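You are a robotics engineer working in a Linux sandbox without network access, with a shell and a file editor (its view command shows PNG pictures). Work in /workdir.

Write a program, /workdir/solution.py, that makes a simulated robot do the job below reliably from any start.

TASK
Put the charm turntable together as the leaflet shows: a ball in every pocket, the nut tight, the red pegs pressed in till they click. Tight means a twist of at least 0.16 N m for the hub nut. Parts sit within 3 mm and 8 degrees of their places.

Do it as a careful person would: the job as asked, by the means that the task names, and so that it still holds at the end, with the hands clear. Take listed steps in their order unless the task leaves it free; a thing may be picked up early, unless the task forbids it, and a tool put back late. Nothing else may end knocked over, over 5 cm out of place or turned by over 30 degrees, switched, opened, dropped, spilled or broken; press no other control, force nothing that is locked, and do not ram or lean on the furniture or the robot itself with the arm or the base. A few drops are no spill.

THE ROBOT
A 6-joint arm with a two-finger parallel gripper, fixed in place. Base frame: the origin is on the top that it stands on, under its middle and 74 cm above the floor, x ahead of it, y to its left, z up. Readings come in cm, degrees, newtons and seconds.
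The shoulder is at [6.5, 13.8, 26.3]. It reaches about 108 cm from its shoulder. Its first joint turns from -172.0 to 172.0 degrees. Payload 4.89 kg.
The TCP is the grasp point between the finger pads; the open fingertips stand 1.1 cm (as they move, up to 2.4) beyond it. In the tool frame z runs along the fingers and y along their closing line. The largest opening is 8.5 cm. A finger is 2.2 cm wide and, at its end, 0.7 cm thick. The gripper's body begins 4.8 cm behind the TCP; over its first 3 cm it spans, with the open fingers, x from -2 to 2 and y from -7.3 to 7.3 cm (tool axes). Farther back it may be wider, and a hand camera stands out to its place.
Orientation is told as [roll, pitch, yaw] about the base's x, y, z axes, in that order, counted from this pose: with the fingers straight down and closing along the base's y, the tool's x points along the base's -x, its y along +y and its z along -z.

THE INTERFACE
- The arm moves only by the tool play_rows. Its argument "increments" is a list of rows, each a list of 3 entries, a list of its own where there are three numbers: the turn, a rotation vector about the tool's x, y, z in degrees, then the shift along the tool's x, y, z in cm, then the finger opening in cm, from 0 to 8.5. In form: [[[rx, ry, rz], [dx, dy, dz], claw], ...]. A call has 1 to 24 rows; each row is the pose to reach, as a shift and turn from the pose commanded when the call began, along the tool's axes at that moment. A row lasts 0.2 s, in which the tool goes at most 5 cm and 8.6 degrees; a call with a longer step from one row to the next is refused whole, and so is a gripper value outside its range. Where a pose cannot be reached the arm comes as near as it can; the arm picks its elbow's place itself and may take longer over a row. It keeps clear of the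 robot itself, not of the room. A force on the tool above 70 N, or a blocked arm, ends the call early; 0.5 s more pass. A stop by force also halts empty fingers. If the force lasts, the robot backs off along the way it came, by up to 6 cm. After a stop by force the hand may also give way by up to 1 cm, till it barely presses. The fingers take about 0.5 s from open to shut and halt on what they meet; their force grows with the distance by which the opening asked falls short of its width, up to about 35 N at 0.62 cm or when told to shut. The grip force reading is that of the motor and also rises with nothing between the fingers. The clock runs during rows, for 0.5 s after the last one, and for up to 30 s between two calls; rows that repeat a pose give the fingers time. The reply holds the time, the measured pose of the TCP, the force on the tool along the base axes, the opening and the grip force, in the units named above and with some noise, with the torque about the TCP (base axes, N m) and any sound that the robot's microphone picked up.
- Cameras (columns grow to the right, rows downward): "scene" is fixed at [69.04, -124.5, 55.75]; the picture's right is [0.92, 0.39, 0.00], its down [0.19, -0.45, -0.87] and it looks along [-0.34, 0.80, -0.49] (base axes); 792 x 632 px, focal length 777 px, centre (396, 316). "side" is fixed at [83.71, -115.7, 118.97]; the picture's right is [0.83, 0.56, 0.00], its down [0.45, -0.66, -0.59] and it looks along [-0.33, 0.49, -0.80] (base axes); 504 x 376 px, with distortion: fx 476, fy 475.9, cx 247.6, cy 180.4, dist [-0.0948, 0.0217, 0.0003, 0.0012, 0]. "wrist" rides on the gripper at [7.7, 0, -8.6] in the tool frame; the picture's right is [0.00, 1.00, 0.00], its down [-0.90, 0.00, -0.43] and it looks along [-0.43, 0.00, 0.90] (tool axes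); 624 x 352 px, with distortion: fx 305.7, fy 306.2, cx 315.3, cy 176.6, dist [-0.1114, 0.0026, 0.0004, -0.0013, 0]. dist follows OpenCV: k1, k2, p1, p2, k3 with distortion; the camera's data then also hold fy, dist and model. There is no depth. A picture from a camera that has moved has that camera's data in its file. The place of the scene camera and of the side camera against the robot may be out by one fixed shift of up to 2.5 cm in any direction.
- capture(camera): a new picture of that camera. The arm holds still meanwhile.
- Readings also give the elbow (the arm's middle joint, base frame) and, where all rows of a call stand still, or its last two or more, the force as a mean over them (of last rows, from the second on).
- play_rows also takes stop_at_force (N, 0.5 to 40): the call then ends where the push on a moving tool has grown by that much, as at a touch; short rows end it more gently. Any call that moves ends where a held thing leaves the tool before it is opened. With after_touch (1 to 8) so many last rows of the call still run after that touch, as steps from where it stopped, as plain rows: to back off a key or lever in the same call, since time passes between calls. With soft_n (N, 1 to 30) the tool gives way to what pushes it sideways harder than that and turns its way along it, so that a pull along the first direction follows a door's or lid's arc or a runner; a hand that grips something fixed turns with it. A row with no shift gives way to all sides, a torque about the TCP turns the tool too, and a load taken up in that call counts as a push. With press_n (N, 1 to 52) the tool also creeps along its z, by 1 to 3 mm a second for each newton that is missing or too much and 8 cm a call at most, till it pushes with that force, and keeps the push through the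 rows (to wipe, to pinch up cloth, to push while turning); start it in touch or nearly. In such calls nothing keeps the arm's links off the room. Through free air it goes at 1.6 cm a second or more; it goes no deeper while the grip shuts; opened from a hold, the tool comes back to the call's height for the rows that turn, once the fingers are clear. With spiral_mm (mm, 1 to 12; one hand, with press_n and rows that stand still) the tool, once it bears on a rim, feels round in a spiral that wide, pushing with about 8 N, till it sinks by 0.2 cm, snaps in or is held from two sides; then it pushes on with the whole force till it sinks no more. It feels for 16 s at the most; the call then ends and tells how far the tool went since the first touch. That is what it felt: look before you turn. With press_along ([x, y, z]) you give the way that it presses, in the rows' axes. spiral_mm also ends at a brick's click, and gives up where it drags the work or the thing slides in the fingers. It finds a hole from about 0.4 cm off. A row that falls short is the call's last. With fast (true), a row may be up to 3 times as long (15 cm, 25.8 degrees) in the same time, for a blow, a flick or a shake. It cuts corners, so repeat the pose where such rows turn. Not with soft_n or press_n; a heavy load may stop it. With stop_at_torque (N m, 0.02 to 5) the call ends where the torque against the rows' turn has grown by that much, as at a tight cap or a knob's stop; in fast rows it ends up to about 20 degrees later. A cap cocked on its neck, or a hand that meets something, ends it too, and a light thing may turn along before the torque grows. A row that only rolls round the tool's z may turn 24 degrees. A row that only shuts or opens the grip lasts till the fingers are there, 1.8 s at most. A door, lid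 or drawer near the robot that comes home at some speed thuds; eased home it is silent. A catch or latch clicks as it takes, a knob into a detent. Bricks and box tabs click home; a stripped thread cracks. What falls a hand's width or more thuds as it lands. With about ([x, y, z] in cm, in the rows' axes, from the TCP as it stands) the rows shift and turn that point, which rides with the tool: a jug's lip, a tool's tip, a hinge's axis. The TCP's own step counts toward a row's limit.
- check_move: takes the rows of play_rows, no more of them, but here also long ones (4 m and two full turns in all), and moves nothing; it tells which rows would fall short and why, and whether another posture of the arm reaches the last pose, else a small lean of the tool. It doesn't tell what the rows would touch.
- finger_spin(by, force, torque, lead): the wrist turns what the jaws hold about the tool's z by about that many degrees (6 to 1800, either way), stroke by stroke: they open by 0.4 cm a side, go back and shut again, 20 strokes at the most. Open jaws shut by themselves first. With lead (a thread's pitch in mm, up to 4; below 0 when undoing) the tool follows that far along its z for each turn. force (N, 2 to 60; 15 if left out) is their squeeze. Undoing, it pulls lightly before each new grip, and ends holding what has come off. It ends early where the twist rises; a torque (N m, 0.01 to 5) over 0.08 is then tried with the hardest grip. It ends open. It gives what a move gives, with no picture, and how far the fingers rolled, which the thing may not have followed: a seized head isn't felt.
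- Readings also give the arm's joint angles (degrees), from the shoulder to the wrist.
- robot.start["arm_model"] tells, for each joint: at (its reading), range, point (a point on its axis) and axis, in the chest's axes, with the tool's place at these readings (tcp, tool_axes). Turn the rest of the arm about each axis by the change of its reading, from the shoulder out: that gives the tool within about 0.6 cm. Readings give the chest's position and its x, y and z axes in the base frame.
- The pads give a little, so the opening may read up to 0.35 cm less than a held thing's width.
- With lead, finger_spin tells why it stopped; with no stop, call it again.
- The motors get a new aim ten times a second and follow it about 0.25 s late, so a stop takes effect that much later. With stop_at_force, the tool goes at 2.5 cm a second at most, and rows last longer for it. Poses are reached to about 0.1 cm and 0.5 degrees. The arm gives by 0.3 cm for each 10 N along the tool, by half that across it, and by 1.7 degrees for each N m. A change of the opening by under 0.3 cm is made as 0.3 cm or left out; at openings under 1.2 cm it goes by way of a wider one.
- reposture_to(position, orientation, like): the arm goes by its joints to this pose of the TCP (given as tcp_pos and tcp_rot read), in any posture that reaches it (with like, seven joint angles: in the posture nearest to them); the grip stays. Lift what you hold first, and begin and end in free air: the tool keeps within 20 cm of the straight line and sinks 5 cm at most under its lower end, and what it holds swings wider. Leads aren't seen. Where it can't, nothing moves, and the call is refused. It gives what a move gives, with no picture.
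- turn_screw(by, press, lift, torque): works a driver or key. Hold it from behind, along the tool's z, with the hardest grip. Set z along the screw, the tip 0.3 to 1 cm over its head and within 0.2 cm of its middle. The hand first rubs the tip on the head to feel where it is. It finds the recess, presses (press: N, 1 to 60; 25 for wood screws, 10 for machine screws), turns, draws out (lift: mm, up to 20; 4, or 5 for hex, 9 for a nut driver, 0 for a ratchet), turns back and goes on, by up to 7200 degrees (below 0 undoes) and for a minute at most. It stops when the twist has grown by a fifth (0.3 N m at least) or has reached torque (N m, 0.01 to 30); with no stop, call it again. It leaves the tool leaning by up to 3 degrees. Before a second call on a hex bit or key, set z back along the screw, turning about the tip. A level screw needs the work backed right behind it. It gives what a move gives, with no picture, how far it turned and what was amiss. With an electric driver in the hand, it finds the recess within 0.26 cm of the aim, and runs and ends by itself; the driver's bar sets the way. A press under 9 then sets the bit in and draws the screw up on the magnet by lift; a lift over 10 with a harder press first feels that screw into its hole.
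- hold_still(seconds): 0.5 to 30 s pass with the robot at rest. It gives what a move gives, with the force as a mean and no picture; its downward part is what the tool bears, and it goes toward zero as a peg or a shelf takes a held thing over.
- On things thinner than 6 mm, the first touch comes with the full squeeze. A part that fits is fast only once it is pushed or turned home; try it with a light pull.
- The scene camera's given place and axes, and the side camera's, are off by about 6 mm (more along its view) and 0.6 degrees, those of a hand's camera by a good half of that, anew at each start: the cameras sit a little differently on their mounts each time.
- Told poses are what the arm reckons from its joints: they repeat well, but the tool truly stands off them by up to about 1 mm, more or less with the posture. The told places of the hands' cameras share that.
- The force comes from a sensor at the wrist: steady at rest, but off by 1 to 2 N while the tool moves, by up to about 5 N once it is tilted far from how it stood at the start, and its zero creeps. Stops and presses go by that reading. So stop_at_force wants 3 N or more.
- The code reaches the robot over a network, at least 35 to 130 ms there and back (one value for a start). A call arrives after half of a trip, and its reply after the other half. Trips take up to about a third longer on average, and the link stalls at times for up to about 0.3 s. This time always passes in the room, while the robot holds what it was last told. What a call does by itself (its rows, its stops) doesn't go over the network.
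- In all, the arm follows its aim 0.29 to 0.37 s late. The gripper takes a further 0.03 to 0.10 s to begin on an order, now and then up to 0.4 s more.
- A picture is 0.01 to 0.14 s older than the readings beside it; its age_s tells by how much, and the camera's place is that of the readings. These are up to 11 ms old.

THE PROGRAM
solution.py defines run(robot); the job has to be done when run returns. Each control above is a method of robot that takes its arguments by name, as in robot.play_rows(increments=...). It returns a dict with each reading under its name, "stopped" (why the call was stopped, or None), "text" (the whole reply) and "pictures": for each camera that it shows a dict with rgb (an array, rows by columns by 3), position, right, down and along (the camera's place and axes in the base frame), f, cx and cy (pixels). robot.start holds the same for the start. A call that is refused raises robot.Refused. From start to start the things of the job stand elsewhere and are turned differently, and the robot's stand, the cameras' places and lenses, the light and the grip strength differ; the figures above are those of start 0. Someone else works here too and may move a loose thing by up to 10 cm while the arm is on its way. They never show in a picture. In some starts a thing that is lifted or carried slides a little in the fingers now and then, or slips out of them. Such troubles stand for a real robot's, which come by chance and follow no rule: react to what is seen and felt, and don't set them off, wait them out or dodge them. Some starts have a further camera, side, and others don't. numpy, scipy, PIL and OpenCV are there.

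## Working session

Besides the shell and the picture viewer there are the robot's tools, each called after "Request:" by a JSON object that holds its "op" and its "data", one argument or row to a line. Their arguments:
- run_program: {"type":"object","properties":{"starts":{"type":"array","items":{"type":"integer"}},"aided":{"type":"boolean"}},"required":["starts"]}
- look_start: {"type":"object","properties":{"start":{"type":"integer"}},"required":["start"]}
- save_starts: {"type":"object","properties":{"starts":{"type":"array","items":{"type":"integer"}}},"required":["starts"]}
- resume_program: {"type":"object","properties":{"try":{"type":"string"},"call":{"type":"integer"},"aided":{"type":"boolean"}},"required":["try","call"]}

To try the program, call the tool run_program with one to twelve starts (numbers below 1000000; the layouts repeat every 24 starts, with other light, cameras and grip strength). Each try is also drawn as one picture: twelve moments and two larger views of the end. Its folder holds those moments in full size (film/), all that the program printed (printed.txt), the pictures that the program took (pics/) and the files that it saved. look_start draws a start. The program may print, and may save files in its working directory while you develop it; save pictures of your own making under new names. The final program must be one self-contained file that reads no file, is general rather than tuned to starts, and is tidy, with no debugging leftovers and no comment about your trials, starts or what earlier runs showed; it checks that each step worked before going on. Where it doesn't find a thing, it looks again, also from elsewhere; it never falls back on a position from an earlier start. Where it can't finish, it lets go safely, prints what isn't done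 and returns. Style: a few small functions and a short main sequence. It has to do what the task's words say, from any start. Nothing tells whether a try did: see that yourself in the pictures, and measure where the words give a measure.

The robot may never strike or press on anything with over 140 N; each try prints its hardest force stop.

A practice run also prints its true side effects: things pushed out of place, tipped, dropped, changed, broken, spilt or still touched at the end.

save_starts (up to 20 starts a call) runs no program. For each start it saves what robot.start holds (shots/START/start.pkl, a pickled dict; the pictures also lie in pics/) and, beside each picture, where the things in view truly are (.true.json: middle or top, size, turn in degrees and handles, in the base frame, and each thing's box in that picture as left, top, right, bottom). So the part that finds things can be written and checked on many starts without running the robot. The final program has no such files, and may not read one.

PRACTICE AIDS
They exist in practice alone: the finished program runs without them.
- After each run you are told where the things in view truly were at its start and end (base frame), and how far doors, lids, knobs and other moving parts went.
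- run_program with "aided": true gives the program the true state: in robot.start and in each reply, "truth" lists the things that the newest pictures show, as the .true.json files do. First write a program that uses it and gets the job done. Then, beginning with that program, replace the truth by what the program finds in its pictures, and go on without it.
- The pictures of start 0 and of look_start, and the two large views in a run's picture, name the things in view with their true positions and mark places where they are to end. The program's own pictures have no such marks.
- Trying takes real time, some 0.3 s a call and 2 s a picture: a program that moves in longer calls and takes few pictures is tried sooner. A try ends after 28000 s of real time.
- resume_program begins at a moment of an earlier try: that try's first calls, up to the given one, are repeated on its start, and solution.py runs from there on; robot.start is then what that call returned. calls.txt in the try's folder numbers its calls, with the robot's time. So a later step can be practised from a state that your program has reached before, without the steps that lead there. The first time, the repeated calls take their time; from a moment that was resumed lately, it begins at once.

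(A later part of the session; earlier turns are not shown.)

Request:
{"op": "run_program", "data": {
  "starts": [120,121,122,123,124,125,126,127],
  "aided": false
}}

```text
start 120: the program ran to its end; ended at 1145 s after 545 calls; force stops 0; side effects: none; picture: runs/044_start120/film.png
truly, at the start (base frame, cm): turntable foot middle [26.9, -49.5, 4.6], turned 98.0 degrees; race ring middle [21.4, -68.1, 1.2], turned 104.0 degrees; ball cage middle [39.9, -67.8, 0.8], turned 88.0 degrees; steel ball middle [45.6, -39.7, 1.9], turned 94.0 degrees; steel ball middle [45.3, -35.5, 1.9], turned 94.0 degrees; steel ball middle [45.0, -31.3, 1.9], turned 94.0 degrees; steel ball middle [44.6, -27.1, 1.9], turned 94.0 degrees; steel ball middle [41.4, -40.0, 1.9], turned 94.0 degrees; steel ball middle [41.1, -35.8, 1.9], turned 94.0 degrees; steel ball middle [40.8, -31.6, 1.9], turned 94.0 degrees; steel ball middle [40.5, -27.4, 1.9], turned 94.0 degrees; turntable platter middle [21.9, -28.2, 1.3], turned 104.0 degrees; brass washer middle [22.0, -80.1, 2.3], turned 90.0 degrees; hub nut middle [40.4, -57.0, 0.9], turned 62.0 degrees; charm peg middle [43.5, -80.2, 2.9], turned 90.0 degrees; charm peg middle [38.5, -80.2, 2.9], turned 90.0 degrees
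truly, at the end (base frame, cm): turntable foot middle [26.9, -49.5, 4.6], turned 98.0 degrees; race ring middle [26.9, -49.5, 2.9], turned 114.0 degrees; ball cage middle [26.9, -49.5, 3.9], turned 75.0 degrees; steel ball middle [30.7, -47.4, 3.9], turned 29.0 degrees; steel ball middle [25.7, -53.8, 3.9], turned 73.0 degrees; steel ball middle [22.6, -48.5, 3.9], turned 87.0 degrees; steel ball middle [31.1, -50.7, 3.9], turned 105.0 degrees; steel ball middle [28.0, -45.3, 3.9], turned 73.0 degrees; steel ball middle [24.7, -45.7, 3.9], turned 72.0 degrees; steel ball middle [23.1, -51.7, 3.9], turned 26.0 degrees; steel ball middle [29.1, -53.4, 3.9], turned 67.0 degrees; turntable platter middle [26.9, -49.5, 6.0], turned 105.0 degrees; brass washer middle [26.9, -49.5, 7.5], turned 94.0 degrees; hub nut middle [26.9, -49.5, 8.7], turned -85.0 degrees; charm peg middle [29.7, -44.6, 7.0], turned 81.0 degrees; charm peg middle [31.8, -52.3, 7.0], turned -63.0 degrees
ball cage: the ball cage is not in the fingers
peg: the peg is not in the fingers

start 121: the program ran to its end; ended at 1127 s after 556 calls; force stops 0; side effects: none; picture: runs/044_start121/film.png
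truly, at the start (base frame, cm): turntable foot middle [27.0, -46.7, 4.6], turned 75.0 degrees; race ring middle [21.3, -68.1, 1.2], turned 103.0 degrees; ball cage middle [41.0, -67.8, 0.8], turned 100.0 degrees; steel ball middle [39.5, -29.5, 1.9], turned 63.0 degrees; steel ball middle [41.4, -25.8, 1.9], turned 63.0 degrees; steel ball middle [43.3, -22.1, 1.9], turned 63.0 degrees; steel ball middle [45.2, -18.3, 1.9], turned 63.0 degrees; steel ball middle [35.7, -27.6, 1.9], turned 63.0 degrees; steel ball middle [37.6, -23.9, 1.9], turned 63.0 degrees; steel ball middle [39.6, -20.1, 1.9], turned 63.0 degrees; steel ball middle [41.5, -16.4, 1.9], turned 63.0 degrees; turntable platter middle [19.1, -26.5, 1.3], turned 86.0 degrees; brass washer middle [14.4, -86.0, 2.3], turned 104.0 degrees; hub nut middle [40.5, -53.5, 0.9], turned 105.0 degrees; charm peg middle [35.2, -80.8, 2.9], turned 104.0 degrees; charm peg middle [30.4, -82.0, 2.9], turned 104.0 degrees
truly, at the end (base frame, cm): turntable foot middle [27.0, -46.7, 4.6], turned 75.0 degrees; race ring middle [27.0, -46.7, 2.9], turned 115.0 degrees; ball cage middle [27.1, -46.7, 3.9], turned 91.0 degrees; turntable platter middle [27.0, -46.6, 6.0], turned 93.0 degrees; brass washer middle [27.0, -46.6, 7.5], turned 122.0 degrees; hub nut middle [27.0, -46.7, 8.7], turned -58.0 degrees; charm peg middle [23.3, -50.8, 7.0], turned 77.0 degrees; charm peg middle [31.2, -50.4, 7.0], turned 139.0 degrees; charm peg middle [22.8, -42.9, 7.0], turned 123.0 degrees; charm peg middle [30.7, -42.4, 7.0], turned 88.0 degrees; ring rest middle [21.5, -68.0, 0.5], turned 103.0 degrees; turntable leaflet middle [-4.0, -46.5, 13.3], turned 84.0 degrees; ball block middle [40.3, -23.1, 0.7], turned 62.0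 degrees
peg: the peg is not in the fingers

start 122: the program ran to its end; ended at 1607 s after 782 calls; force stops 0; side effects: none; picture: runs/044_start122/film.png
truly, at the start (base frame, cm): turntable foot middle [22.5, -45.4, 4.6], turned 85.0 degrees; race ring middle [13.5, -63.5, 1.2], turned 118.0 degrees; ball cage middle [33.2, -67.9, 0.8], turned 68.0 degrees; steel ball middle [41.7, -32.0, 1.9], turned 71.0 degrees; steel ball middle [43.0, -28.0, 1.9], turned 71.0 degrees; steel ball middle [44.4, -24.0, 1.9], turned 71.0 degrees; steel ball middle [45.7, -20.1, 1.9], turned 71.0 degrees; steel ball middle [37.7, -30.7, 1.9], turned 71.0 degrees; steel ball middle [39.1, -26.7, 1.9], turned 71.0 degrees; steel ball middle [40.4, -22.7, 1.9], turned 71.0 degrees; steel ball middle [41.7, -18.7, 1.9], turned 71.0 degrees; turntable platter middle [14.2, -27.0, 1.3], turned 92.0 degrees; brass washer middle [24.3, -80.6, 2.3], turned 83.0 degrees; hub nut middle [44.0, -49.2, 0.9], turned 89.0 degrees; charm peg middle [45.6, -83.4, 2.9], turned 83.0 degrees; charm peg middle [40.7, -82.7, 2.9], turned 83.0 degrees
truly, at the end (base frame, cm): turntable foot middle [22.5, -45.4, 4.6], turned 85.0 degrees; race ring middle [22.5, -45.4, 2.9], turned 131.0 degrees; ball cage middle [22.5, -45.4, 3.9], turned 61.0 degrees; steel ball middle [24.7, -41.5, 3.9], turned 44.0 degrees; steel ball middle [20.4, -49.2, 3.9], turned 38.0 degrees; steel ball middle [18.4, -46.6, 3.9], turned -22.0 degrees; steel ball middle [26.4, -47.6, 3.9], turned 63.0 degrees; steel ball middle [26.8, -44.2, 3.9], turned 4.0 degrees; steel ball middle [21.3, -41.2, 3.9], turned 43.0 degrees; steel ball middle [18.7, -43.3, 3.9], turned 63.0 degrees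; steel ball middle [23.7, -49.6, 3.9], turned 30.0 degrees; turntable platter middle [22.5, -45.3, 6.0], turned 108.0 degrees; brass washer middle [22.5, -45.4, 7.5], turned 79.0 degrees; hub nut middle [22.5, -45.4, 8.7], turned 143.0 degrees; charm peg middle [25.0, -40.4, 7.0], turned 64.0 degrees; charm peg middle [19.9, -50.3, 7.0], turned 25.0 degrees
peg: the peg has slid in the fingers
peg: the peg is not in the fingers

start 123: the program ran to its end; ended at 931 s after 458 calls; force stops 0; side effects: none; picture: runs/044_start123/film.png
truly, at the start (base frame, cm): turntable foot middle [21.4, -47.1, 4.6], turned 84.0 degrees; race ring middle [11.7, -64.6, 1.2], turned 100.0 degrees; ball cage middle [35.4, -64.5, 0.8], turned 95.0 degrees; steel ball middle [37.6, -42.1, 1.9], turned 88.0 degrees; steel ball middle [37.8, -37.9, 1.9], turned 88.0 degrees; steel ball middle [37.9, -33.7, 1.9], turned 88.0 degrees; steel ball middle [38.0, -29.5, 1.9], turned 88.0 degrees; steel ball middle [33.4, -42.0, 1.9], turned 88.0 degrees; steel ball middle [33.6, -37.8, 1.9], turned 88.0 degrees; steel ball middle [33.7, -33.6, 1.9], turned 88.0 degrees; steel ball middle [33.8, -29.4, 1.9], turned 88.0 degrees; turntable platter middle [21.7, -27.1, 1.3], turned 93.0 degrees; brass washer middle [14.9, -86.5, 2.3], turned 109.0 degrees; hub nut middle [42.4, -51.6, 0.9], turned 59.0 degrees; charm peg middle [35.3, -79.5, 2.9], turned 109.0 degrees; charm peg middle [30.5, -81.2, 2.9], turned 109.0 degrees
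truly, at the end (base frame, cm): turntable foot middle [21.4, -47.1, 4.6], turned 84.0 degrees; race ring middle [21.3, -47.1, 2.9], turned 110.0 degrees; ball cage middle [21.4, -47.1, 3.9], turned 85.0 degrees; steel ball middle [18.0, -49.9, 3.9], turned 34.0 degrees; steel ball middle [24.7, -44.3, 3.9], turned 52.0 degrees; steel ball middle [18.5, -43.7, 3.9], turned 56.0 degrees; steel ball middle [21.0, -51.5, 3.9], turned 61.0 degrees; steel ball middle [25.7, -47.5, 3.9], turned -144.0 degrees; steel ball middle [21.8, -42.7, 3.9], turned 147.0 degrees; steel ball middle [17.0, -46.7, 3.9], turned 128.0 degrees; steel ball middle [24.2, -50.5, 3.9], turned 82.0 degrees; turntable platter middle [21.3, -47.1, 6.0], turned 92.0 degrees; brass washer middle [21.3, -47.1, 7.5], turned 115.0 degrees; hub nut middle [21.4, -47.1, 8.7], turned 111.0 degrees; charm peg middle [25.1, -42.9, 7.0], turned 80.0 degrees; charm peg middle [17.2, -43.3, 7.0], turned 123.0 degrees

start 124: the program ran to its end; ended at 1032 s after 502 calls; force stops 0; side effects: none; picture: runs/044_start124/film.png
truly, at the start (base frame, cm): turntable foot middle [27.4, -48.0, 4.6], turned 88.0 degrees; race ring middle [17.3, -65.1, 1.2], turned 80.0 degrees; ball cage middle [38.6, -64.7, 0.8], turned 91.0 degrees; steel ball middle [45.9, -31.0, 1.9], turned 107.0 degrees; steel ball middle [44.7, -26.9, 1.9], turned 107.0 degrees; steel ball middle [43.5, -22.9, 1.9], turned 107.0 degrees; steel ball middle [42.3, -18.9, 1.9], turned 107.0 degrees; steel ball middle [41.9, -32.2, 1.9], turned 107.0 degrees; steel ball middle [40.7, -28.1, 1.9], turned 107.0 degrees; steel ball middle [39.5, -24.1, 1.9], turned 107.0 degrees; steel ball middle [38.3, -20.1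, 1.9], turned 107.0 degrees; turntable platter middle [21.7, -27.4, 1.3], turned 64.0 degrees; brass washer middle [14.9, -82.5, 2.3], turned 102.0 degrees; hub nut middle [41.9, -43.3, 0.9], turned 54.0 degrees; charm peg middle [36.0, -78.1, 2.9], turned 102.0 degrees; charm peg middle [31.1, -79.1, 2.9], turned 102.0 degrees
truly, at the end (base frame, cm): turntable foot middle [27.4, -48.0, 4.6], turned 88.0 degrees; race ring middle [27.4, -48.0, 2.9], turned 92.0 degrees; ball cage middle [27.4, -48.0, 3.9], turned -109.0 degrees; steel ball middle [25.4, -44.0, 3.9], turned 83.0 degrees; steel ball middle [26.1, -52.1, 3.9], turned 85.0 degrees; steel ball middle [31.6, -49.4, 3.9], turned 117.0 degrees; steel ball middle [29.4, -51.9, 3.9], turned 54.0 degrees; steel ball middle [28.9, -43.8, 3.9], turned 79.0 degrees; steel ball middle [23.2, -46.6, 3.9], turned 118.0 degrees; steel ball middle [23.5, -50.0, 3.9], turned 33.0 degrees; steel ball middle [31.4, -46.0, 3.9], turned 20.0 degrees; turntable platter middle [27.5, -47.9, 6.0], turned 72.0 degrees; brass washer middle [27.5, -47.9, 7.5], turned 121.0 degrees; hub nut middle [27.4, -48.0, 8.7], turned -146.0 degrees; charm peg middle [22.5, -50.5, 7.0], turned 52.0 degrees; charm peg middle [30.1, -52.9, 7.0], turned 106.0 degrees
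platter: the platter is not in the fingers

start 125: the program ran to its end; ended at 952 s after 470 calls; force stops 0; side effects: none; picture: runs/044_start125/film.png
truly, at the start (base frame, cm): turntable foot middle [23.3, -49.2, 4.6], turned 99.0 degrees; race ring middle [19.6, -66.6, 1.2], turned 77.0 degrees; ball cage middle [42.3, -65.0, 0.8], turned 87.0 degrees; steel ball middle [39.4, -28.3, 1.9], turned 97.0 degrees; steel ball middle [38.9, -24.2, 1.9], turned 97.0 degrees; steel ball middle [38.4, -20.0, 1.9], turned 97.0 degrees; steel ball middle [37.9, -15.8, 1.9], turned 97.0 degrees; steel ball middle [35.3, -28.8, 1.9], turned 97.0 degrees; steel ball middle [34.7, -24.7, 1.9], turned 97.0 degrees; steel ball middle [34.2, -20.5, 1.9], turned 97.0 degrees; steel ball middle [33.7, -16.3, 1.9], turned 97.0 degrees; turntable platter middle [20.8, -29.9, 1.3], turned 84.0 degrees; brass washer middle [24.3, -83.1, 2.3], turned 96.0 degrees; hub nut middle [37.9, -35.7, 0.9], turned 125.0 degrees; charm peg middle [45.7, -80.9, 2.9], turned 96.0 degrees; charm peg middle [40.7, -81.4, 2.9], turned 96.0 degrees
truly, at the end (base frame, cm): turntable foot middle [23.3, -49.2, 4.6], turned 99.0 degrees; race ring middle [23.3, -49.2, 2.9], turned 83.0 degrees; ball cage middle [23.2, -49.1, 3.9], turned 72.0 degrees; steel ball middle [19.4, -51.2, 3.9], turned 26.0 degrees; steel ball middle [21.9, -53.3, 3.9], turned 70.0 degrees; steel ball middle [27.1, -47.1, 3.9], turned 29.0 degrees; steel ball middle [19.1, -47.8, 3.9], turned 120.0 degrees; steel ball middle [21.2, -45.2, 3.9], turned 73.0 degrees; steel ball middle [24.6, -44.9, 3.9], turned 69.0 degrees; turntable platter middle [23.3, -49.1, 6.0], turned 85.0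 degrees; brass washer middle [23.3, -49.1, 7.5], turned 98.0 degrees; hub nut middle [23.3, -49.2, 8.7], turned 177.0 degrees; charm peg middle [27.6, -45.6, 7.0], turned 53.0 degrees; charm peg middle [19.7, -44.8, 7.0], turned 95.0 degrees; charm peg middle [26.8, -53.5, 7.0], turned 101.0 degrees; charm peg middle [18.9, -52.7, 7.0], turned 61.0 degrees

start 126: the program ran to its end; ended at 976 s after 490 calls; force stops 0; side effects: none; picture: runs/044_start126/film.png
truly, at the start (base frame, cm): turntable foot middle [24.7, -48.8, 4.6], turned 105.0 degrees; race ring middle [13.9, -67.4, 1.2], turned 101.0 degrees; ball cage middle [35.4, -67.3, 0.8], turned 95.0 degrees; steel ball middle [45.0, -39.0, 1.9], turned 97.0 degrees; steel ball middle [44.5, -34.8, 1.9], turned 97.0 degrees; steel ball middle [44.0, -30.7, 1.9], turned 97.0 degrees; steel ball middle [43.5, -26.5, 1.9], turned 97.0 degrees; steel ball middle [40.8, -39.5, 1.9], turned 97.0 degrees; steel ball middle [40.3, -35.3, 1.9], turned 97.0 degrees; steel ball middle [39.8, -31.1, 1.9], turned 97.0 degrees; steel ball middle [39.3, -27.0, 1.9], turned 97.0 degrees; turntable platter middle [26.0, -24.3, 1.3], turned 90.0 degrees; brass washer middle [24.8, -80.7, 2.3], turned 81.0 degrees; hub nut middle [38.5, -47.1, 0.9], turned 83.0 degrees; charm peg middle [46.0, -84.1, 2.9], turned 81.0 degrees; charm peg middle [41.1, -83.3, 2.9], turned 81.0 degrees
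truly, at the end (base frame, cm): turntable foot middle [24.7, -48.7, 4.6], turned 105.0 degrees; race ring middle [24.7, -48.8, 2.9], turned 114.0 degrees; ball cage middle [24.7, -48.7, 3.9], turned 88.0 degrees; steel ball middle [29.0, -48.9, 3.9], turned 131.0 degrees; steel ball middle [20.3, -48.6, 3.9], turned 126.0 degrees; steel ball middle [21.5, -51.7, 3.9], turned 39.0 degrees; steel ball middle [27.7, -51.9, 3.9], turned 75.0 degrees; steel ball middle [24.8, -44.3, 3.9], turned 77.0 degrees; steel ball middle [27.9, -45.7, 3.9], turned 47.0 degrees; steel ball middle [21.7, -45.5, 3.9], turned 85.0 degrees; steel ball middle [24.5, -53.1, 3.9], turned 67.0 degrees; turntable platter middle [24.7, -48.7, 6.0], turned 81.0 degrees; brass washer middle [24.7, -48.7, 7.5], turned 74.0 degrees; hub nut middle [24.7, -48.7, 8.7], turned -111.0 degrees; charm peg middle [21.4, -44.2, 7.0], turned 74.0 degrees; charm peg middle [29.2, -45.4, 7.0], turned 38.0 degrees
hub nut: the hub nut has slid in the fingers

start 127: the program ran to its end; ended at 966 s after 464 calls; force stops 0; side effects: none; picture: runs/044_start127/film.png
truly, at the start (base frame, cm): turntable foot middle [28.2, -49.1, 4.6], turned 85.0 degrees; race ring middle [22.6, -66.2, 1.2], turned 93.0 degrees; ball cage middle [36.6, -68.3, 0.8], turned 94.0 degrees; steel ball middle [45.1, -32.7, 1.9], turned 115.0 degrees; steel ball middle [43.3, -28.9, 1.9], turned 115.0 degrees; steel ball middle [41.6, -25.1, 1.9], turned 115.0 degrees; steel ball middle [39.8, -21.2, 1.9], turned 115.0 degrees; steel ball middle [41.2, -34.5, 1.9], turned 115.0 degrees; steel ball middle [39.5, -30.6, 1.9], turned 115.0 degrees; steel ball middle [37.7, -26.8, 1.9], turned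 115.0 degrees; steel ball middle [36.0, -23.0, 1.9], turned 115.0 degrees; turntable platter middle [20.9, -29.2, 1.3], turned 78.0 degrees; brass washer middle [11.7, -84.9, 2.3], turned 104.0 degrees; hub nut middle [40.1, -56.4, 0.9], turned 76.0 degrees; charm peg middle [32.6, -79.9, 2.9], turned 104.0 degrees; charm peg middle [27.7, -81.1, 2.9], turned 104.0 degrees
truly, at the end (base frame, cm): turntable foot middle [28.2, -49.1, 4.6], turned 85.0 degrees; race ring middle [28.2, -49.2, 2.9], turned 102.0 degrees; ball cage middle [28.3, -49.2, 3.9], turned 90.0 degrees; steel ball middle [28.2, -44.7, 3.9], turned 92.0 degrees; steel ball middle [23.9, -49.2, 3.9], turned 147.0 degrees; steel ball middle [25.2, -52.3, 3.9], turned 68.0 degrees; steel ball middle [31.5, -52.3, 3.9], turned 101.0 degrees; steel ball middle [32.6, -49.2, 3.9], turned 148.0 degrees; steel ball middle [31.3, -46.1, 3.9], turned 74.0 degrees; steel ball middle [28.4, -53.6, 3.9], turned 93.0 degrees; steel ball middle [25.2, -46.1, 3.9], turned 103.0 degrees; turntable platter middle [28.2, -49.1, 6.0], turned 85.0 degrees; brass washer middle [28.2, -49.1, 7.5], turned 125.0 degrees; hub nut middle [28.2, -49.1, 8.7], turned -81.0 degrees; charm peg middle [31.8, -53.5, 7.0], turned 112.0 degrees; charm peg middle [24.6, -44.8, 7.0], turned 112.0 degrees
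```

```bash
cd /workdir && ls runs/044_start122 runs/044_start122/film && ls runs/044_start122/pics | tail -5 && ls runs/044_start122/pics | wc -l && tail -5 runs/044_start122/calls.txt | cut -c1-250; df -h /workdir | tail -1
```

```text
runs/044_start122:
calls.txt
film
film.png
pics
printed.txt
solution.py

runs/044_start122/film:
00_0s.png
01_48s.png
02_88s.png
03_141s.png
04_227s.png
05_352s.png
06_488s.png
07_743s.png
08_915s.png
09_1131s.png
10_1322s.png
11_1607s.png
822_wrist.png
831_wrist.json
831_wrist.png
844_wrist.json
844_wrist.png
384
778 1601.6 s play_rows
779 1603.1 s play_rows
780 1605.1 s play_rows
781 1605.1 s capture
782 1606.7 s play_rows
/dev/vda        252G  7.2G   74G   9% /
```

View /workdir/runs/044_start122/film.png

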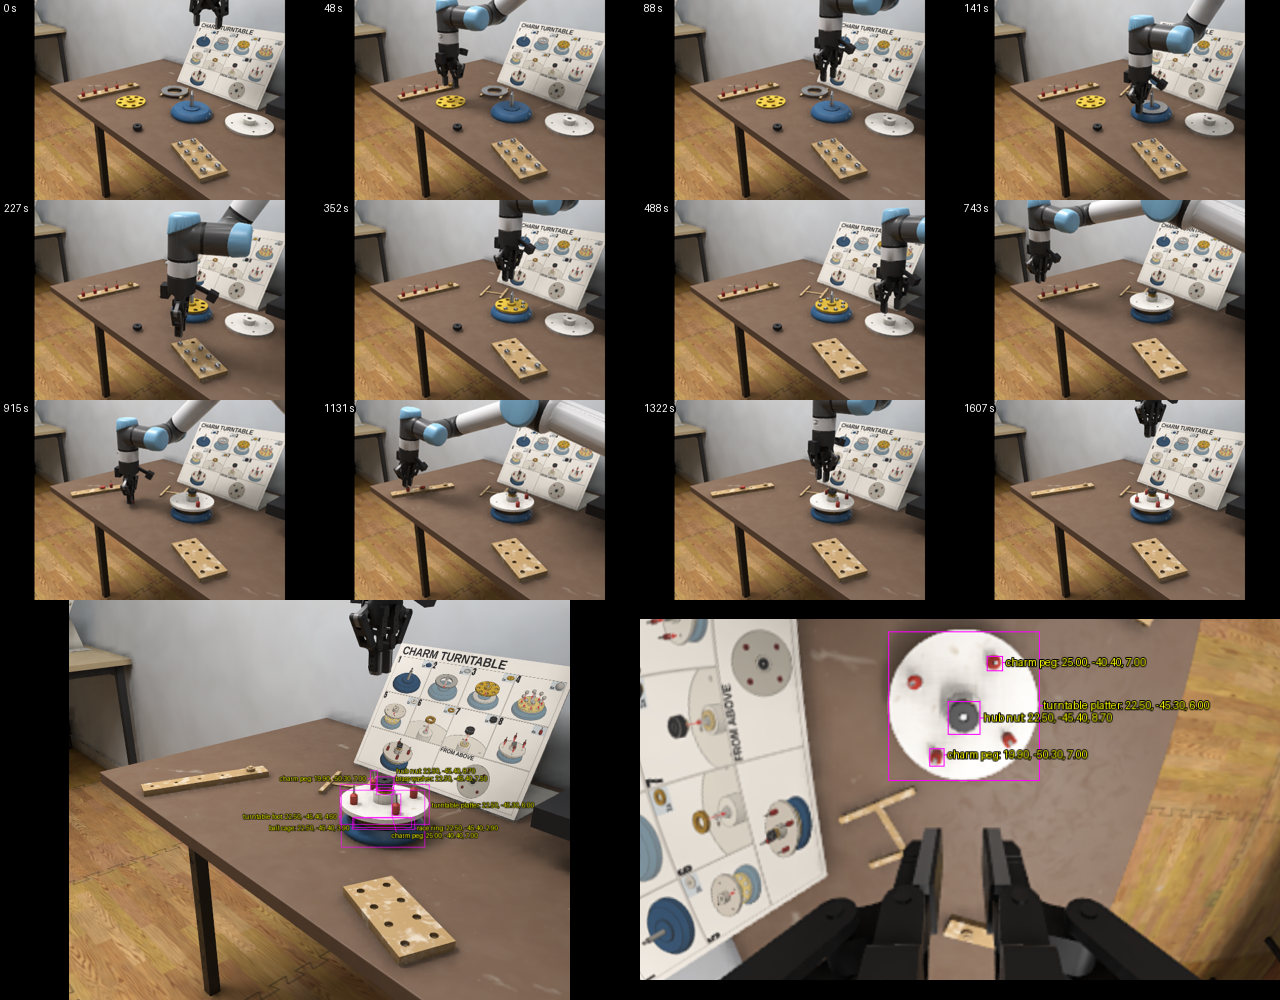

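```bash
cd /workdir && cat > dev/ends.py <<'EOF'
import sys,glob,cv2,numpy as np
ims=[]
for d in sorted(glob.glob('/workdir/runs/%03d_start*'%int(sys.argv[1]))):
    f=cv2.imread(d+'/film.png')[600:]
    f=cv2.resize(np.hstack([f[:, 70:570],f[:,640:]]),None,fx=0.75,fy=0.75,interpolation=cv2.INTER_AREA)
    cv2.putText(f,d.split('start')[1],(5,25),0,0.9,(0,0,255),2); ims.append(f)
if len(ims)%2: ims.append(ims[0]*0)
cv2.imwrite('/workdir/dev/m.png',np.vstack([np.hstack(ims[i:i+2]) for i in range(0,len(ims),2)]))
EOF
python3 dev/ends.py 44
```

```text
(no output)
```

View /workdir/dev/m.png

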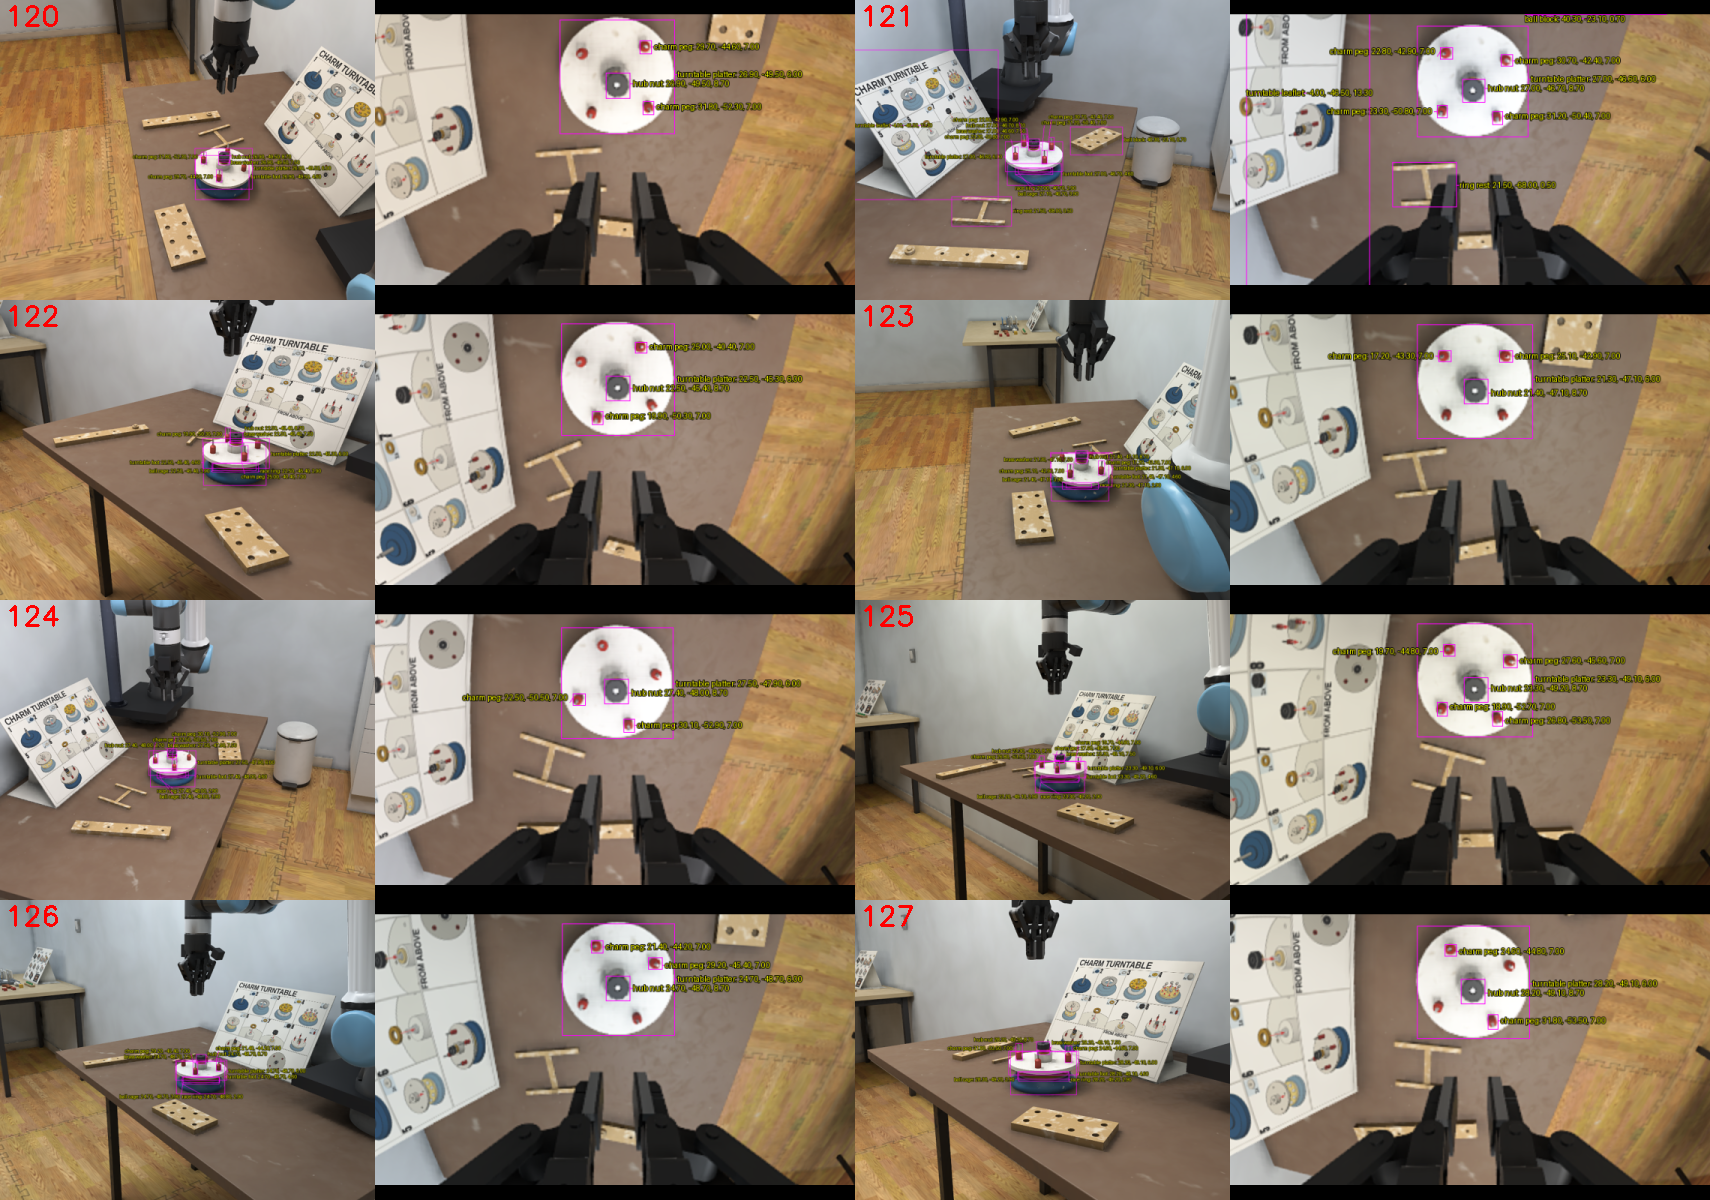

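Request:
{"op": "run_program", "data": {
  "starts": [128,129,130,131,132,133,134,135],
  "aided": false
}}

```text
start 128: the program ran to its end; ended at 911 s after 460 calls; force stops 0; side effects: none; picture: runs/045_start128/film.png
truly, at the start (base frame, cm): turntable foot middle [23.6, -49.2, 4.6], turned 111.0 degrees; race ring middle [14.6, -67.6, 1.2], turned 86.0 degrees; ball cage middle [34.9, -67.4, 0.8], turned 101.0 degrees; steel ball middle [41.2, -42.8, 1.9], turned 88.0 degrees; steel ball middle [41.3, -38.6, 1.9], turned 88.0 degrees; steel ball middle [41.4, -34.4, 1.9], turned 88.0 degrees; steel ball middle [41.6, -30.2, 1.9], turned 88.0 degrees; steel ball middle [37.0, -42.7, 1.9], turned 88.0 degrees; steel ball middle [37.1, -38.5, 1.9], turned 88.0 degrees; steel ball middle [37.2, -34.3, 1.9], turned 88.0 degrees; steel ball middle [37.4, -30.1, 1.9], turned 88.0 degrees; turntable platter middle [21.7, -23.1, 1.3], turned 120.0 degrees; brass washer middle [17.7, -79.5, 2.3], turned 93.0 degrees; hub nut middle [42.3, -54.3, 0.9], turned 66.0 degrees; charm peg middle [39.2, -78.3, 2.9], turned 93.0 degrees; charm peg middle [34.2, -78.5, 2.9], turned 93.0 degrees
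truly, at the end (base frame, cm): turntable foot middle [23.6, -49.1, 4.6], turned 111.0 degrees; race ring middle [23.5, -49.1, 2.9], turned 95.0 degrees; ball cage middle [23.6, -49.1, 3.9], turned 94.0 degrees; steel ball middle [24.0, -53.5, 3.9], turned 56.0 degrees; steel ball middle [20.2, -46.3, 3.9], turned 88.0 degrees; steel ball middle [23.2, -44.8, 3.9], turned 66.0 degrees; steel ball middle [26.9, -52.0, 3.9], turned 76.0 degrees; steel ball middle [19.2, -49.5, 3.9], turned 94.0 degrees; steel ball middle [28.0, -48.8, 3.9], turned 145.0 degrees; steel ball middle [26.4, -45.8, 3.9], turned 49.0 degrees; steel ball middle [20.7, -52.5, 3.9], turned 45.0 degrees; turntable platter middle [23.5, -49.1, 6.0], turned 121.0 degrees; brass washer middle [23.5, -49.1, 7.5], turned 104.0 degrees; hub nut middle [23.6, -49.1, 8.7], turned 126.0 degrees; charm peg middle [18.1, -47.7, 7.0], turned 131.0 degrees; charm peg middle [29.0, -50.5, 7.0], turned 134.0 degrees

start 129: the program ran to its end; ended at 995 s after 485 calls; force stops 0; side effects: none; picture: runs/045_start129/film.png
truly, at the start (base frame, cm): turntable foot middle [26.3, -47.1, 4.6], turned 98.0 degrees; race ring middle [13.9, -67.8, 1.2], turned 102.0 degrees; ball cage middle [34.4, -67.2, 0.8], turned 83.0 degrees; steel ball middle [39.6, -28.7, 1.9], turned 79.0 degrees; steel ball middle [40.5, -24.6, 1.9], turned 79.0 degrees; steel ball middle [41.3, -20.5, 1.9], turned 79.0 degrees; steel ball middle [42.1, -16.4, 1.9], turned 79.0 degrees; steel ball middle [35.5, -27.9, 1.9], turned 79.0 degrees; steel ball middle [36.3, -23.8, 1.9], turned 79.0 degrees; steel ball middle [37.1, -19.7, 1.9], turned 79.0 degrees; steel ball middle [38.0, -15.6, 1.9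], turned 79.0 degrees; turntable platter middle [21.6, -25.7, 1.3], turned 92.0 degrees; brass washer middle [10.1, -79.9, 2.3], turned 87.0 degrees; hub nut middle [40.6, -47.8, 0.9], turned 55.0 degrees; charm peg middle [31.6, -81.2, 2.9], turned 87.0 degrees; charm peg middle [26.6, -80.9, 2.9], turned 87.0 degrees
truly, at the end (base frame, cm): turntable foot middle [26.3, -47.0, 4.6], turned 98.0 degrees; race ring middle [26.3, -47.1, 2.9], turned 117.0 degrees; ball cage middle [26.3, -47.0, 3.9], turned 77.0 degrees; steel ball middle [30.1, -44.7, 3.9], turned 3.0 degrees; steel ball middle [22.0, -46.0, 3.9], turned 101.0 degrees; steel ball middle [22.6, -49.3, 3.9], turned 4.0 degrees; steel ball middle [30.6, -47.9, 3.9], turned 85.0 degrees; steel ball middle [24.1, -43.3, 3.9], turned 51.0 degrees; steel ball middle [25.3, -51.3, 3.9], turned 39.0 degrees; steel ball middle [27.4, -42.7, 3.9], turned 74.0 degrees; steel ball middle [28.7, -50.7, 3.9], turned 38.0 degrees; turntable platter middle [26.3, -47.0, 6.0], turned 98.0 degrees; brass washer middle [26.3, -47.0, 7.5], turned 105.0 degrees; hub nut middle [26.3, -47.0, 8.7], turned -125.0 degrees; charm peg middle [30.8, -50.6, 7.1], turned 106.0 degrees; charm peg middle [21.8, -43.6, 7.0], turned 109.0 degrees
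platter: the platter is not in the fingers

start 130: the program ran to its end; ended at 946 s after 449 calls; force stops 0; side effects: none; picture: runs/045_start130/film.png
truly, at the start (base frame, cm): turntable foot middle [24.8, -48.5, 4.6], turned 103.0 degrees; race ring middle [19.0, -68.3, 1.2], turned 89.0 degrees; ball cage middle [38.4, -67.0, 0.8], turned 75.0 degrees; steel ball middle [38.8, -34.8, 1.9], turned 89.0 degrees; steel ball middle [38.9, -30.6, 1.9], turned 89.0 degrees; steel ball middle [39.0, -26.4, 1.9], turned 89.0 degrees; steel ball middle [39.0, -22.2, 1.9], turned 89.0 degrees; steel ball middle [34.6, -34.7, 1.9], turned 89.0 degrees; steel ball middle [34.7, -30.5, 1.9], turned 89.0 degrees; steel ball middle [34.8, -26.3, 1.9], turned 89.0 degrees; steel ball middle [34.8, -22.1, 1.9], turned 89.0 degrees; turntable platter middle [22.0, -29.4, 1.3], turned 84.0 degrees; brass washer middle [16.7, -80.9, 2.3], turned 83.0 degrees; hub nut middle [44.2, -47.8, 0.9], turned 61.0 degrees; charm peg middle [38.0, -83.7, 2.9], turned 83.0 degrees; charm peg middle [33.0, -83.0, 2.9], turned 83.0 degrees
truly, at the end (base frame, cm): turntable foot middle [24.8, -48.5, 4.6], turned 103.0 degrees; race ring middle [24.8, -48.6, 2.9], turned 96.0 degrees; ball cage middle [24.8, -48.5, 3.9], turned 72.0 degrees; steel ball middle [28.7, -46.5, 3.9], turned 27.0 degrees; steel ball middle [20.6, -47.2, 3.9], turned 111.0 degrees; steel ball middle [21.0, -50.5, 3.9], turned 25.0 degrees; steel ball middle [29.0, -49.8, 3.9], turned 101.0 degrees; steel ball middle [26.2, -44.3, 3.9], turned 72.0 degrees; steel ball middle [26.9, -52.4, 3.9], turned 74.0 degrees; steel ball middle [23.5, -52.7, 3.9], turned 44.0 degrees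; steel ball middle [22.8, -44.6, 3.9], turned 64.0 degrees; turntable platter middle [24.9, -48.5, 6.0], turned 88.0 degrees; brass washer middle [24.9, -48.5, 7.5], turned 94.0 degrees; hub nut middle [24.8, -48.5, 8.7], turned 120.0 degrees; charm peg middle [29.0, -44.7, 7.0], turned 47.0 degrees; charm peg middle [21.1, -44.4, 7.0], turned 91.0 degrees

start 131: the program ran to its end; ended at 952 s after 475 calls; force stops 0; side effects: none; picture: runs/045_start131/film.png
truly, at the start (base frame, cm): turntable foot middle [28.3, 40.9, 4.6], turned -136.0 degrees; race ring middle [48.9, 45.2, 1.2], turned -142.0 degrees; ball cage middle [32.5, 58.9, 0.8], turned -136.0 degrees; steel ball middle [7.8, 40.9, 1.9], turned -112.0 degrees; steel ball middle [6.3, 37.0, 1.9], turned -112.0 degrees; steel ball middle [4.7, 33.1, 1.9], turned -112.0 degrees; steel ball middle [3.2, 29.2, 1.9], turned -112.0 degrees; steel ball middle [11.7, 39.3, 1.9], turned -112.0 degrees; steel ball middle [10.2, 35.4, 1.9], turned -112.0 degrees; steel ball middle [8.6, 31.5, 1.9], turned -112.0 degrees; steel ball middle [7.1, 27.6, 1.9], turned -112.0 degrees; turntable platter middle [17.5, 16.2, 1.3], turned -126.0 degrees; brass washer middle [51.3, 58.6, 2.3], turned -162.0 degrees; hub nut middle [23.4, 52.0, 0.9], turned -113.0 degrees; charm peg middle [44.8, 79.1, 2.9], turned -162.0 degrees; charm peg middle [46.3, 74.3, 2.9], turned -162.0 degrees
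truly, at the end (base frame, cm): turntable foot middle [28.3, 40.9, 4.6], turned -136.0 degrees; race ring middle [28.3, 40.9, 2.9], turned -130.0 degrees; ball cage middle [28.4, 40.9, 3.9], turned -145.0 degrees; steel ball middle [24.8, 38.4, 3.9], turned -130.0 degrees; steel ball middle [24.0, 41.7, 3.9], turned -160.0 degrees; steel ball middle [27.6, 36.5, 3.9], turned -125.0 degrees; steel ball middle [25.9, 44.5, 3.9], turned -80.0 degrees; steel ball middle [32.0, 43.4, 3.9], turned -123.0 degrees; steel ball middle [32.7, 40.1, 3.9], turned -154.0 degrees; steel ball middle [29.2, 45.2, 3.9], turned -117.0 degrees; steel ball middle [30.8, 37.2, 3.9], turned -71.0 degrees; turntable platter middle [28.2, 40.9, 6.0], turned -97.0 degrees; brass washer middle [28.3, 40.9, 7.5], turned -158.0 degrees; hub nut middle [28.3, 40.9, 8.7], turned 69.0 degrees; charm peg middle [23.8, 37.4, 7.0], turned -171.0 degrees; charm peg middle [31.7, 36.5, 7.0], turned 122.0 degrees
ball: the arm did not get through

start 132: the program ran to its end; ended at 1110 s after 531 calls; force stops 0; side effects: none; picture: runs/045_start132/film.png
truly, at the start (base frame, cm): turntable foot middle [25.2, -49.3, 4.6], turned 92.0 degrees; race ring middle [16.6, -66.7, 1.2], turned 77.0 degrees; ball cage middle [41.3, -63.8, 0.8], turned 80.0 degrees; steel ball middle [45.2, -32.3, 1.9], turned 111.0 degrees; steel ball middle [43.6, -28.4, 1.9], turned 111.0 degrees; steel ball middle [42.1, -24.5, 1.9], turned 111.0 degrees; steel ball middle [40.6, -20.6, 1.9], turned 111.0 degrees; steel ball middle [41.2, -33.8, 1.9], turned 111.0 degrees; steel ball middle [39.7, -29.9, 1.9], turned 111.0 degrees; steel ball middle [38.2, -26.0, 1.9], turned 111.0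 degrees; steel ball middle [36.7, -22.1, 1.9], turned 111.0 degrees; turntable platter middle [21.2, -27.1, 1.3], turned 95.0 degrees; brass washer middle [23.7, -81.5, 2.3], turned 97.0 degrees; hub nut middle [42.7, -45.6, 0.9], turned 90.0 degrees; charm peg middle [45.0, -78.7, 2.9], turned 97.0 degrees; charm peg middle [40.1, -79.3, 2.9], turned 97.0 degrees
truly, at the end (base frame, cm): turntable foot middle [25.2, -49.3, 4.6], turned 92.0 degrees; race ring middle [25.1, -49.3, 2.9], turned 87.0 degrees; ball cage middle [25.2, -49.3, 3.9], turned 73.0 degrees; steel ball middle [29.1, -47.4, 3.9], turned 33.0 degrees; steel ball middle [21.0, -48.0, 3.9], turned 123.0 degrees; steel ball middle [27.2, -53.2, 3.9], turned 80.0 degrees; steel ball middle [29.3, -50.7, 3.9], turned 118.0 degrees; steel ball middle [26.5, -45.2, 3.9], turned 81.0 degrees; steel ball middle [23.2, -45.4, 3.9], turned 83.0 degrees; steel ball middle [21.2, -51.4, 3.9], turned 43.0 degrees; steel ball middle [23.8, -53.5, 3.9], turned 78.0 degrees; turntable platter middle [25.2, -49.3, 6.0], turned 91.0 degrees; brass washer middle [25.2, -49.3, 7.5], turned 94.0 degrees; hub nut middle [25.2, -49.3, 8.7], turned 142.0 degrees; charm peg middle [29.2, -53.2, 7.0], turned -112.0 degrees; charm peg middle [29.0, -45.3, 7.0], turned 65.0 degrees
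peg: the peg is not in the fingers

start 133: the program ran to its end; ended at 904 s after 456 calls; force stops 0; side effects: none; picture: runs/045_start133/film.png
truly, at the start (base frame, cm): turntable foot middle [22.1, -47.2, 4.6], turned 61.0 degrees; race ring middle [17.6, -66.7, 1.2], turned 72.0 degrees; ball cage middle [38.4, -65.0, 0.8], turned 92.0 degrees; steel ball middle [37.5, -29.2, 1.9], turned 90.0 degrees; steel ball middle [37.6, -25.0, 1.9], turned 90.0 degrees; steel ball middle [37.6, -20.8, 1.9], turned 90.0 degrees; steel ball middle [37.6, -16.6, 1.9], turned 90.0 degrees; steel ball middle [33.3, -29.2, 1.9], turned 90.0 degrees; steel ball middle [33.4, -25.0, 1.9], turned 90.0 degrees; steel ball middle [33.4, -20.8, 1.9], turned 90.0 degrees; steel ball middle [33.4, -16.6, 1.9], turned 90.0 degrees; turntable platter middle [18.1, -26.3, 1.3], turned 91.0 degrees; brass washer middle [19.6, -81.4, 2.3], turned 98.0 degrees; hub nut middle [39.4, -51.5, 0.9], turned 94.0 degrees; charm peg middle [40.9, -78.4, 2.9], turned 98.0 degrees; charm peg middle [35.9, -79.1, 2.9], turned 98.0 degrees
truly, at the end (base frame, cm): turntable foot middle [22.1, -47.2, 4.6], turned 61.0 degrees; race ring middle [22.0, -47.2, 2.9], turned 76.0 degrees; ball cage middle [22.2, -47.2, 3.9], turned 79.0 degrees; steel ball middle [25.8, -44.8, 3.9], turned 15.0 degrees; steel ball middle [18.5, -49.6, 3.9], turned 22.0 degrees; steel ball middle [23.0, -42.9, 3.9], turned 61.0 degrees; steel ball middle [21.3, -51.5, 3.9], turned 60.0 degrees; steel ball middle [17.8, -46.3, 3.9], turned 120.0 degrees; steel ball middle [19.7, -43.6, 3.9], turned 72.0 degrees; steel ball middle [26.5, -48.0, 3.9], turned 116.0 degrees; steel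 ball middle [24.7, -50.8, 3.9], turned 62.0 degrees; turntable platter middle [22.1, -47.2, 6.0], turned 99.0 degrees; brass washer middle [22.2, -47.2, 7.5], turned 104.0 degrees; hub nut middle [22.1, -47.2, 8.7], turned 151.0 degrees; charm peg middle [17.6, -43.9, 7.0], turned 113.0 degrees; charm peg middle [25.4, -42.7, 7.0], turned 75.0 degrees

start 134: the program ran to its end; ended at 909 s after 468 calls; force stops 0; side effects: none; picture: runs/045_start134/film.png
truly, at the start (base frame, cm): turntable foot middle [27.5, -47.8, 4.6], turned 91.0 degrees; race ring middle [17.0, -67.2, 1.2], turned 114.0 degrees; ball cage middle [35.8, -64.3, 0.8], turned 104.0 degrees; steel ball middle [43.1, -30.6, 1.9], turned 105.0 degrees; steel ball middle [42.0, -26.5, 1.9], turned 105.0 degrees; steel ball middle [41.0, -22.5, 1.9], turned 105.0 degrees; steel ball middle [39.9, -18.4, 1.9], turned 105.0 degrees; steel ball middle [39.0, -31.7, 1.9], turned 105.0 degrees; steel ball middle [38.0, -27.6, 1.9], turned 105.0 degrees; steel ball middle [36.9, -23.5, 1.9], turned 105.0 degrees; steel ball middle [35.8, -19.5, 1.9], turned 105.0 degrees; turntable platter middle [22.8, -26.1, 1.3], turned 88.0 degrees; brass washer middle [19.3, -80.6, 2.3], turned 71.0 degrees; hub nut middle [38.2, -49.9, 0.9], turned 90.0 degrees; charm peg middle [39.6, -87.6, 2.9], turned 71.0 degrees; charm peg middle [34.9, -85.9, 2.9], turned 71.0 degrees
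truly, at the end (base frame, cm): turntable foot middle [27.5, -47.8, 4.6], turned 91.0 degrees; race ring middle [27.4, -47.8, 2.9], turned 126.0 degrees; ball cage middle [27.4, -47.8, 3.9], turned 99.0 degrees; steel ball middle [31.8, -47.2, 3.9], turned 148.0 degrees; steel ball middle [23.1, -48.5, 3.9], turned 18.0 degrees; steel ball middle [30.9, -50.4, 3.9], turned 95.0 degrees; steel ball middle [28.1, -52.1, 3.9], turned 92.0 degrees; steel ball middle [26.8, -43.4, 3.9], turned 72.0 degrees; steel ball middle [24.8, -51.3, 3.9], turned 62.0 degrees; steel ball middle [23.9, -45.2, 3.9], turned 99.0 degrees; turntable platter middle [27.4, -47.8, 6.0], turned 88.0 degrees; brass washer middle [27.4, -47.8, 7.5], turned 75.0 degrees; hub nut middle [27.5, -47.8, 8.7], turned -87.0 degrees; charm peg middle [31.5, -44.0, 7.0], turned 38.0 degrees; charm peg middle [23.3, -51.6, 7.0], turned 38.0 degrees; charm peg middle [31.2, -51.9, 7.0], turned 83.0 degrees

start 135: the program ran to its end; ended at 951 s after 478 calls; force stops 0; side effects: none; picture: runs/045_start135/film.png
truly, at the start (base frame, cm): turntable foot middle [26.4, -45.6, 4.6], turned 82.0 degrees; race ring middle [15.6, -65.5, 1.2], turned 89.0 degrees; ball cage middle [31.6, -64.9, 0.8], turned 89.0 degrees; steel ball middle [40.3, -28.5, 1.9], turned 96.0 degrees; steel ball middle [39.8, -24.3, 1.9], turned 96.0 degrees; steel ball middle [39.4, -20.2, 1.9], turned 96.0 degrees; steel ball middle [38.9, -16.0, 1.9], turned 96.0 degrees; steel ball middle [36.1, -29.0, 1.9], turned 96.0 degrees; steel ball middle [35.6, -24.8, 1.9], turned 96.0 degrees; steel ball middle [35.2, -20.6, 1.9], turned 96.0 degrees; steel ball middle [34.7, -16.4, 1.9], turned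 96.0 degrees; turntable platter middle [21.1, -25.6, 1.3], turned 108.0 degrees; brass washer middle [22.6, -80.0, 2.3], turned 72.0 degrees; hub nut middle [42.3, -39.5, 0.9], turned 100.0 degrees; charm peg middle [43.0, -86.8, 2.9], turned 72.0 degrees; charm peg middle [38.2, -85.2, 2.9], turned 72.0 degrees
truly, at the end (base frame, cm): turntable foot middle [26.4, -45.6, 4.6], turned 82.0 degrees; race ring middle [26.4, -45.6, 2.9], turned 100.0 degrees; ball cage middle [26.4, -45.6, 3.9], turned 76.0 degrees; steel ball middle [24.2, -41.9, 3.9], turned 70.0 degrees; steel ball middle [28.7, -49.4, 3.9], turned 70.0 degrees; steel ball middle [22.6, -47.9, 3.9], turned 25.0 degrees; steel ball middle [22.2, -44.6, 3.9], turned 105.0 degrees; steel ball middle [27.5, -41.4, 3.9], turned 78.0 degrees; steel ball middle [25.3, -49.9, 3.9], turned 70.0 degrees; steel ball middle [30.2, -43.4, 3.9], turned 27.0 degrees; steel ball middle [30.6, -46.7, 3.9], turned 111.0 degrees; turntable platter middle [26.4, -45.6, 6.0], turned 116.0 degrees; brass washer middle [26.4, -45.6, 7.5], turned 76.0 degrees; hub nut middle [26.4, -45.6, 8.7], turned 151.0 degrees; charm peg middle [28.2, -40.3, 7.0], turned 64.0 degrees; charm peg middle [31.7, -47.4, 7.0], turned 105.0 degrees
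ball cage: the fingers did not close on the ball cage
```

```bash
cd /workdir && python3 dev/ends.py 45 && cat dev/p1_vision.py dev/p2_steps.py | cmp - solution.py && cmp solution.py runs/045_start131/solution.py && echo same && cp solution.py dev/solution_v5_16of16.py && cp dev/p1_vision.py dev/p1_v5.py && cp dev/p2_steps.py dev/p2_v5.py; grep -v "play_rows$\|capture$" runs/045_start131/calls.txt | head; cat runs/045_start131/printed.txt runs/045_start135/printed.txt
```

```text
same
294 485.6 s check_move
300 493.7 s check_move
362 688.8 s finger_spin
363 749.9 s finger_spin
364 774.1 s finger_spin
ball: the arm did not get through
ball cage: the fingers did not close on the ball cage
```

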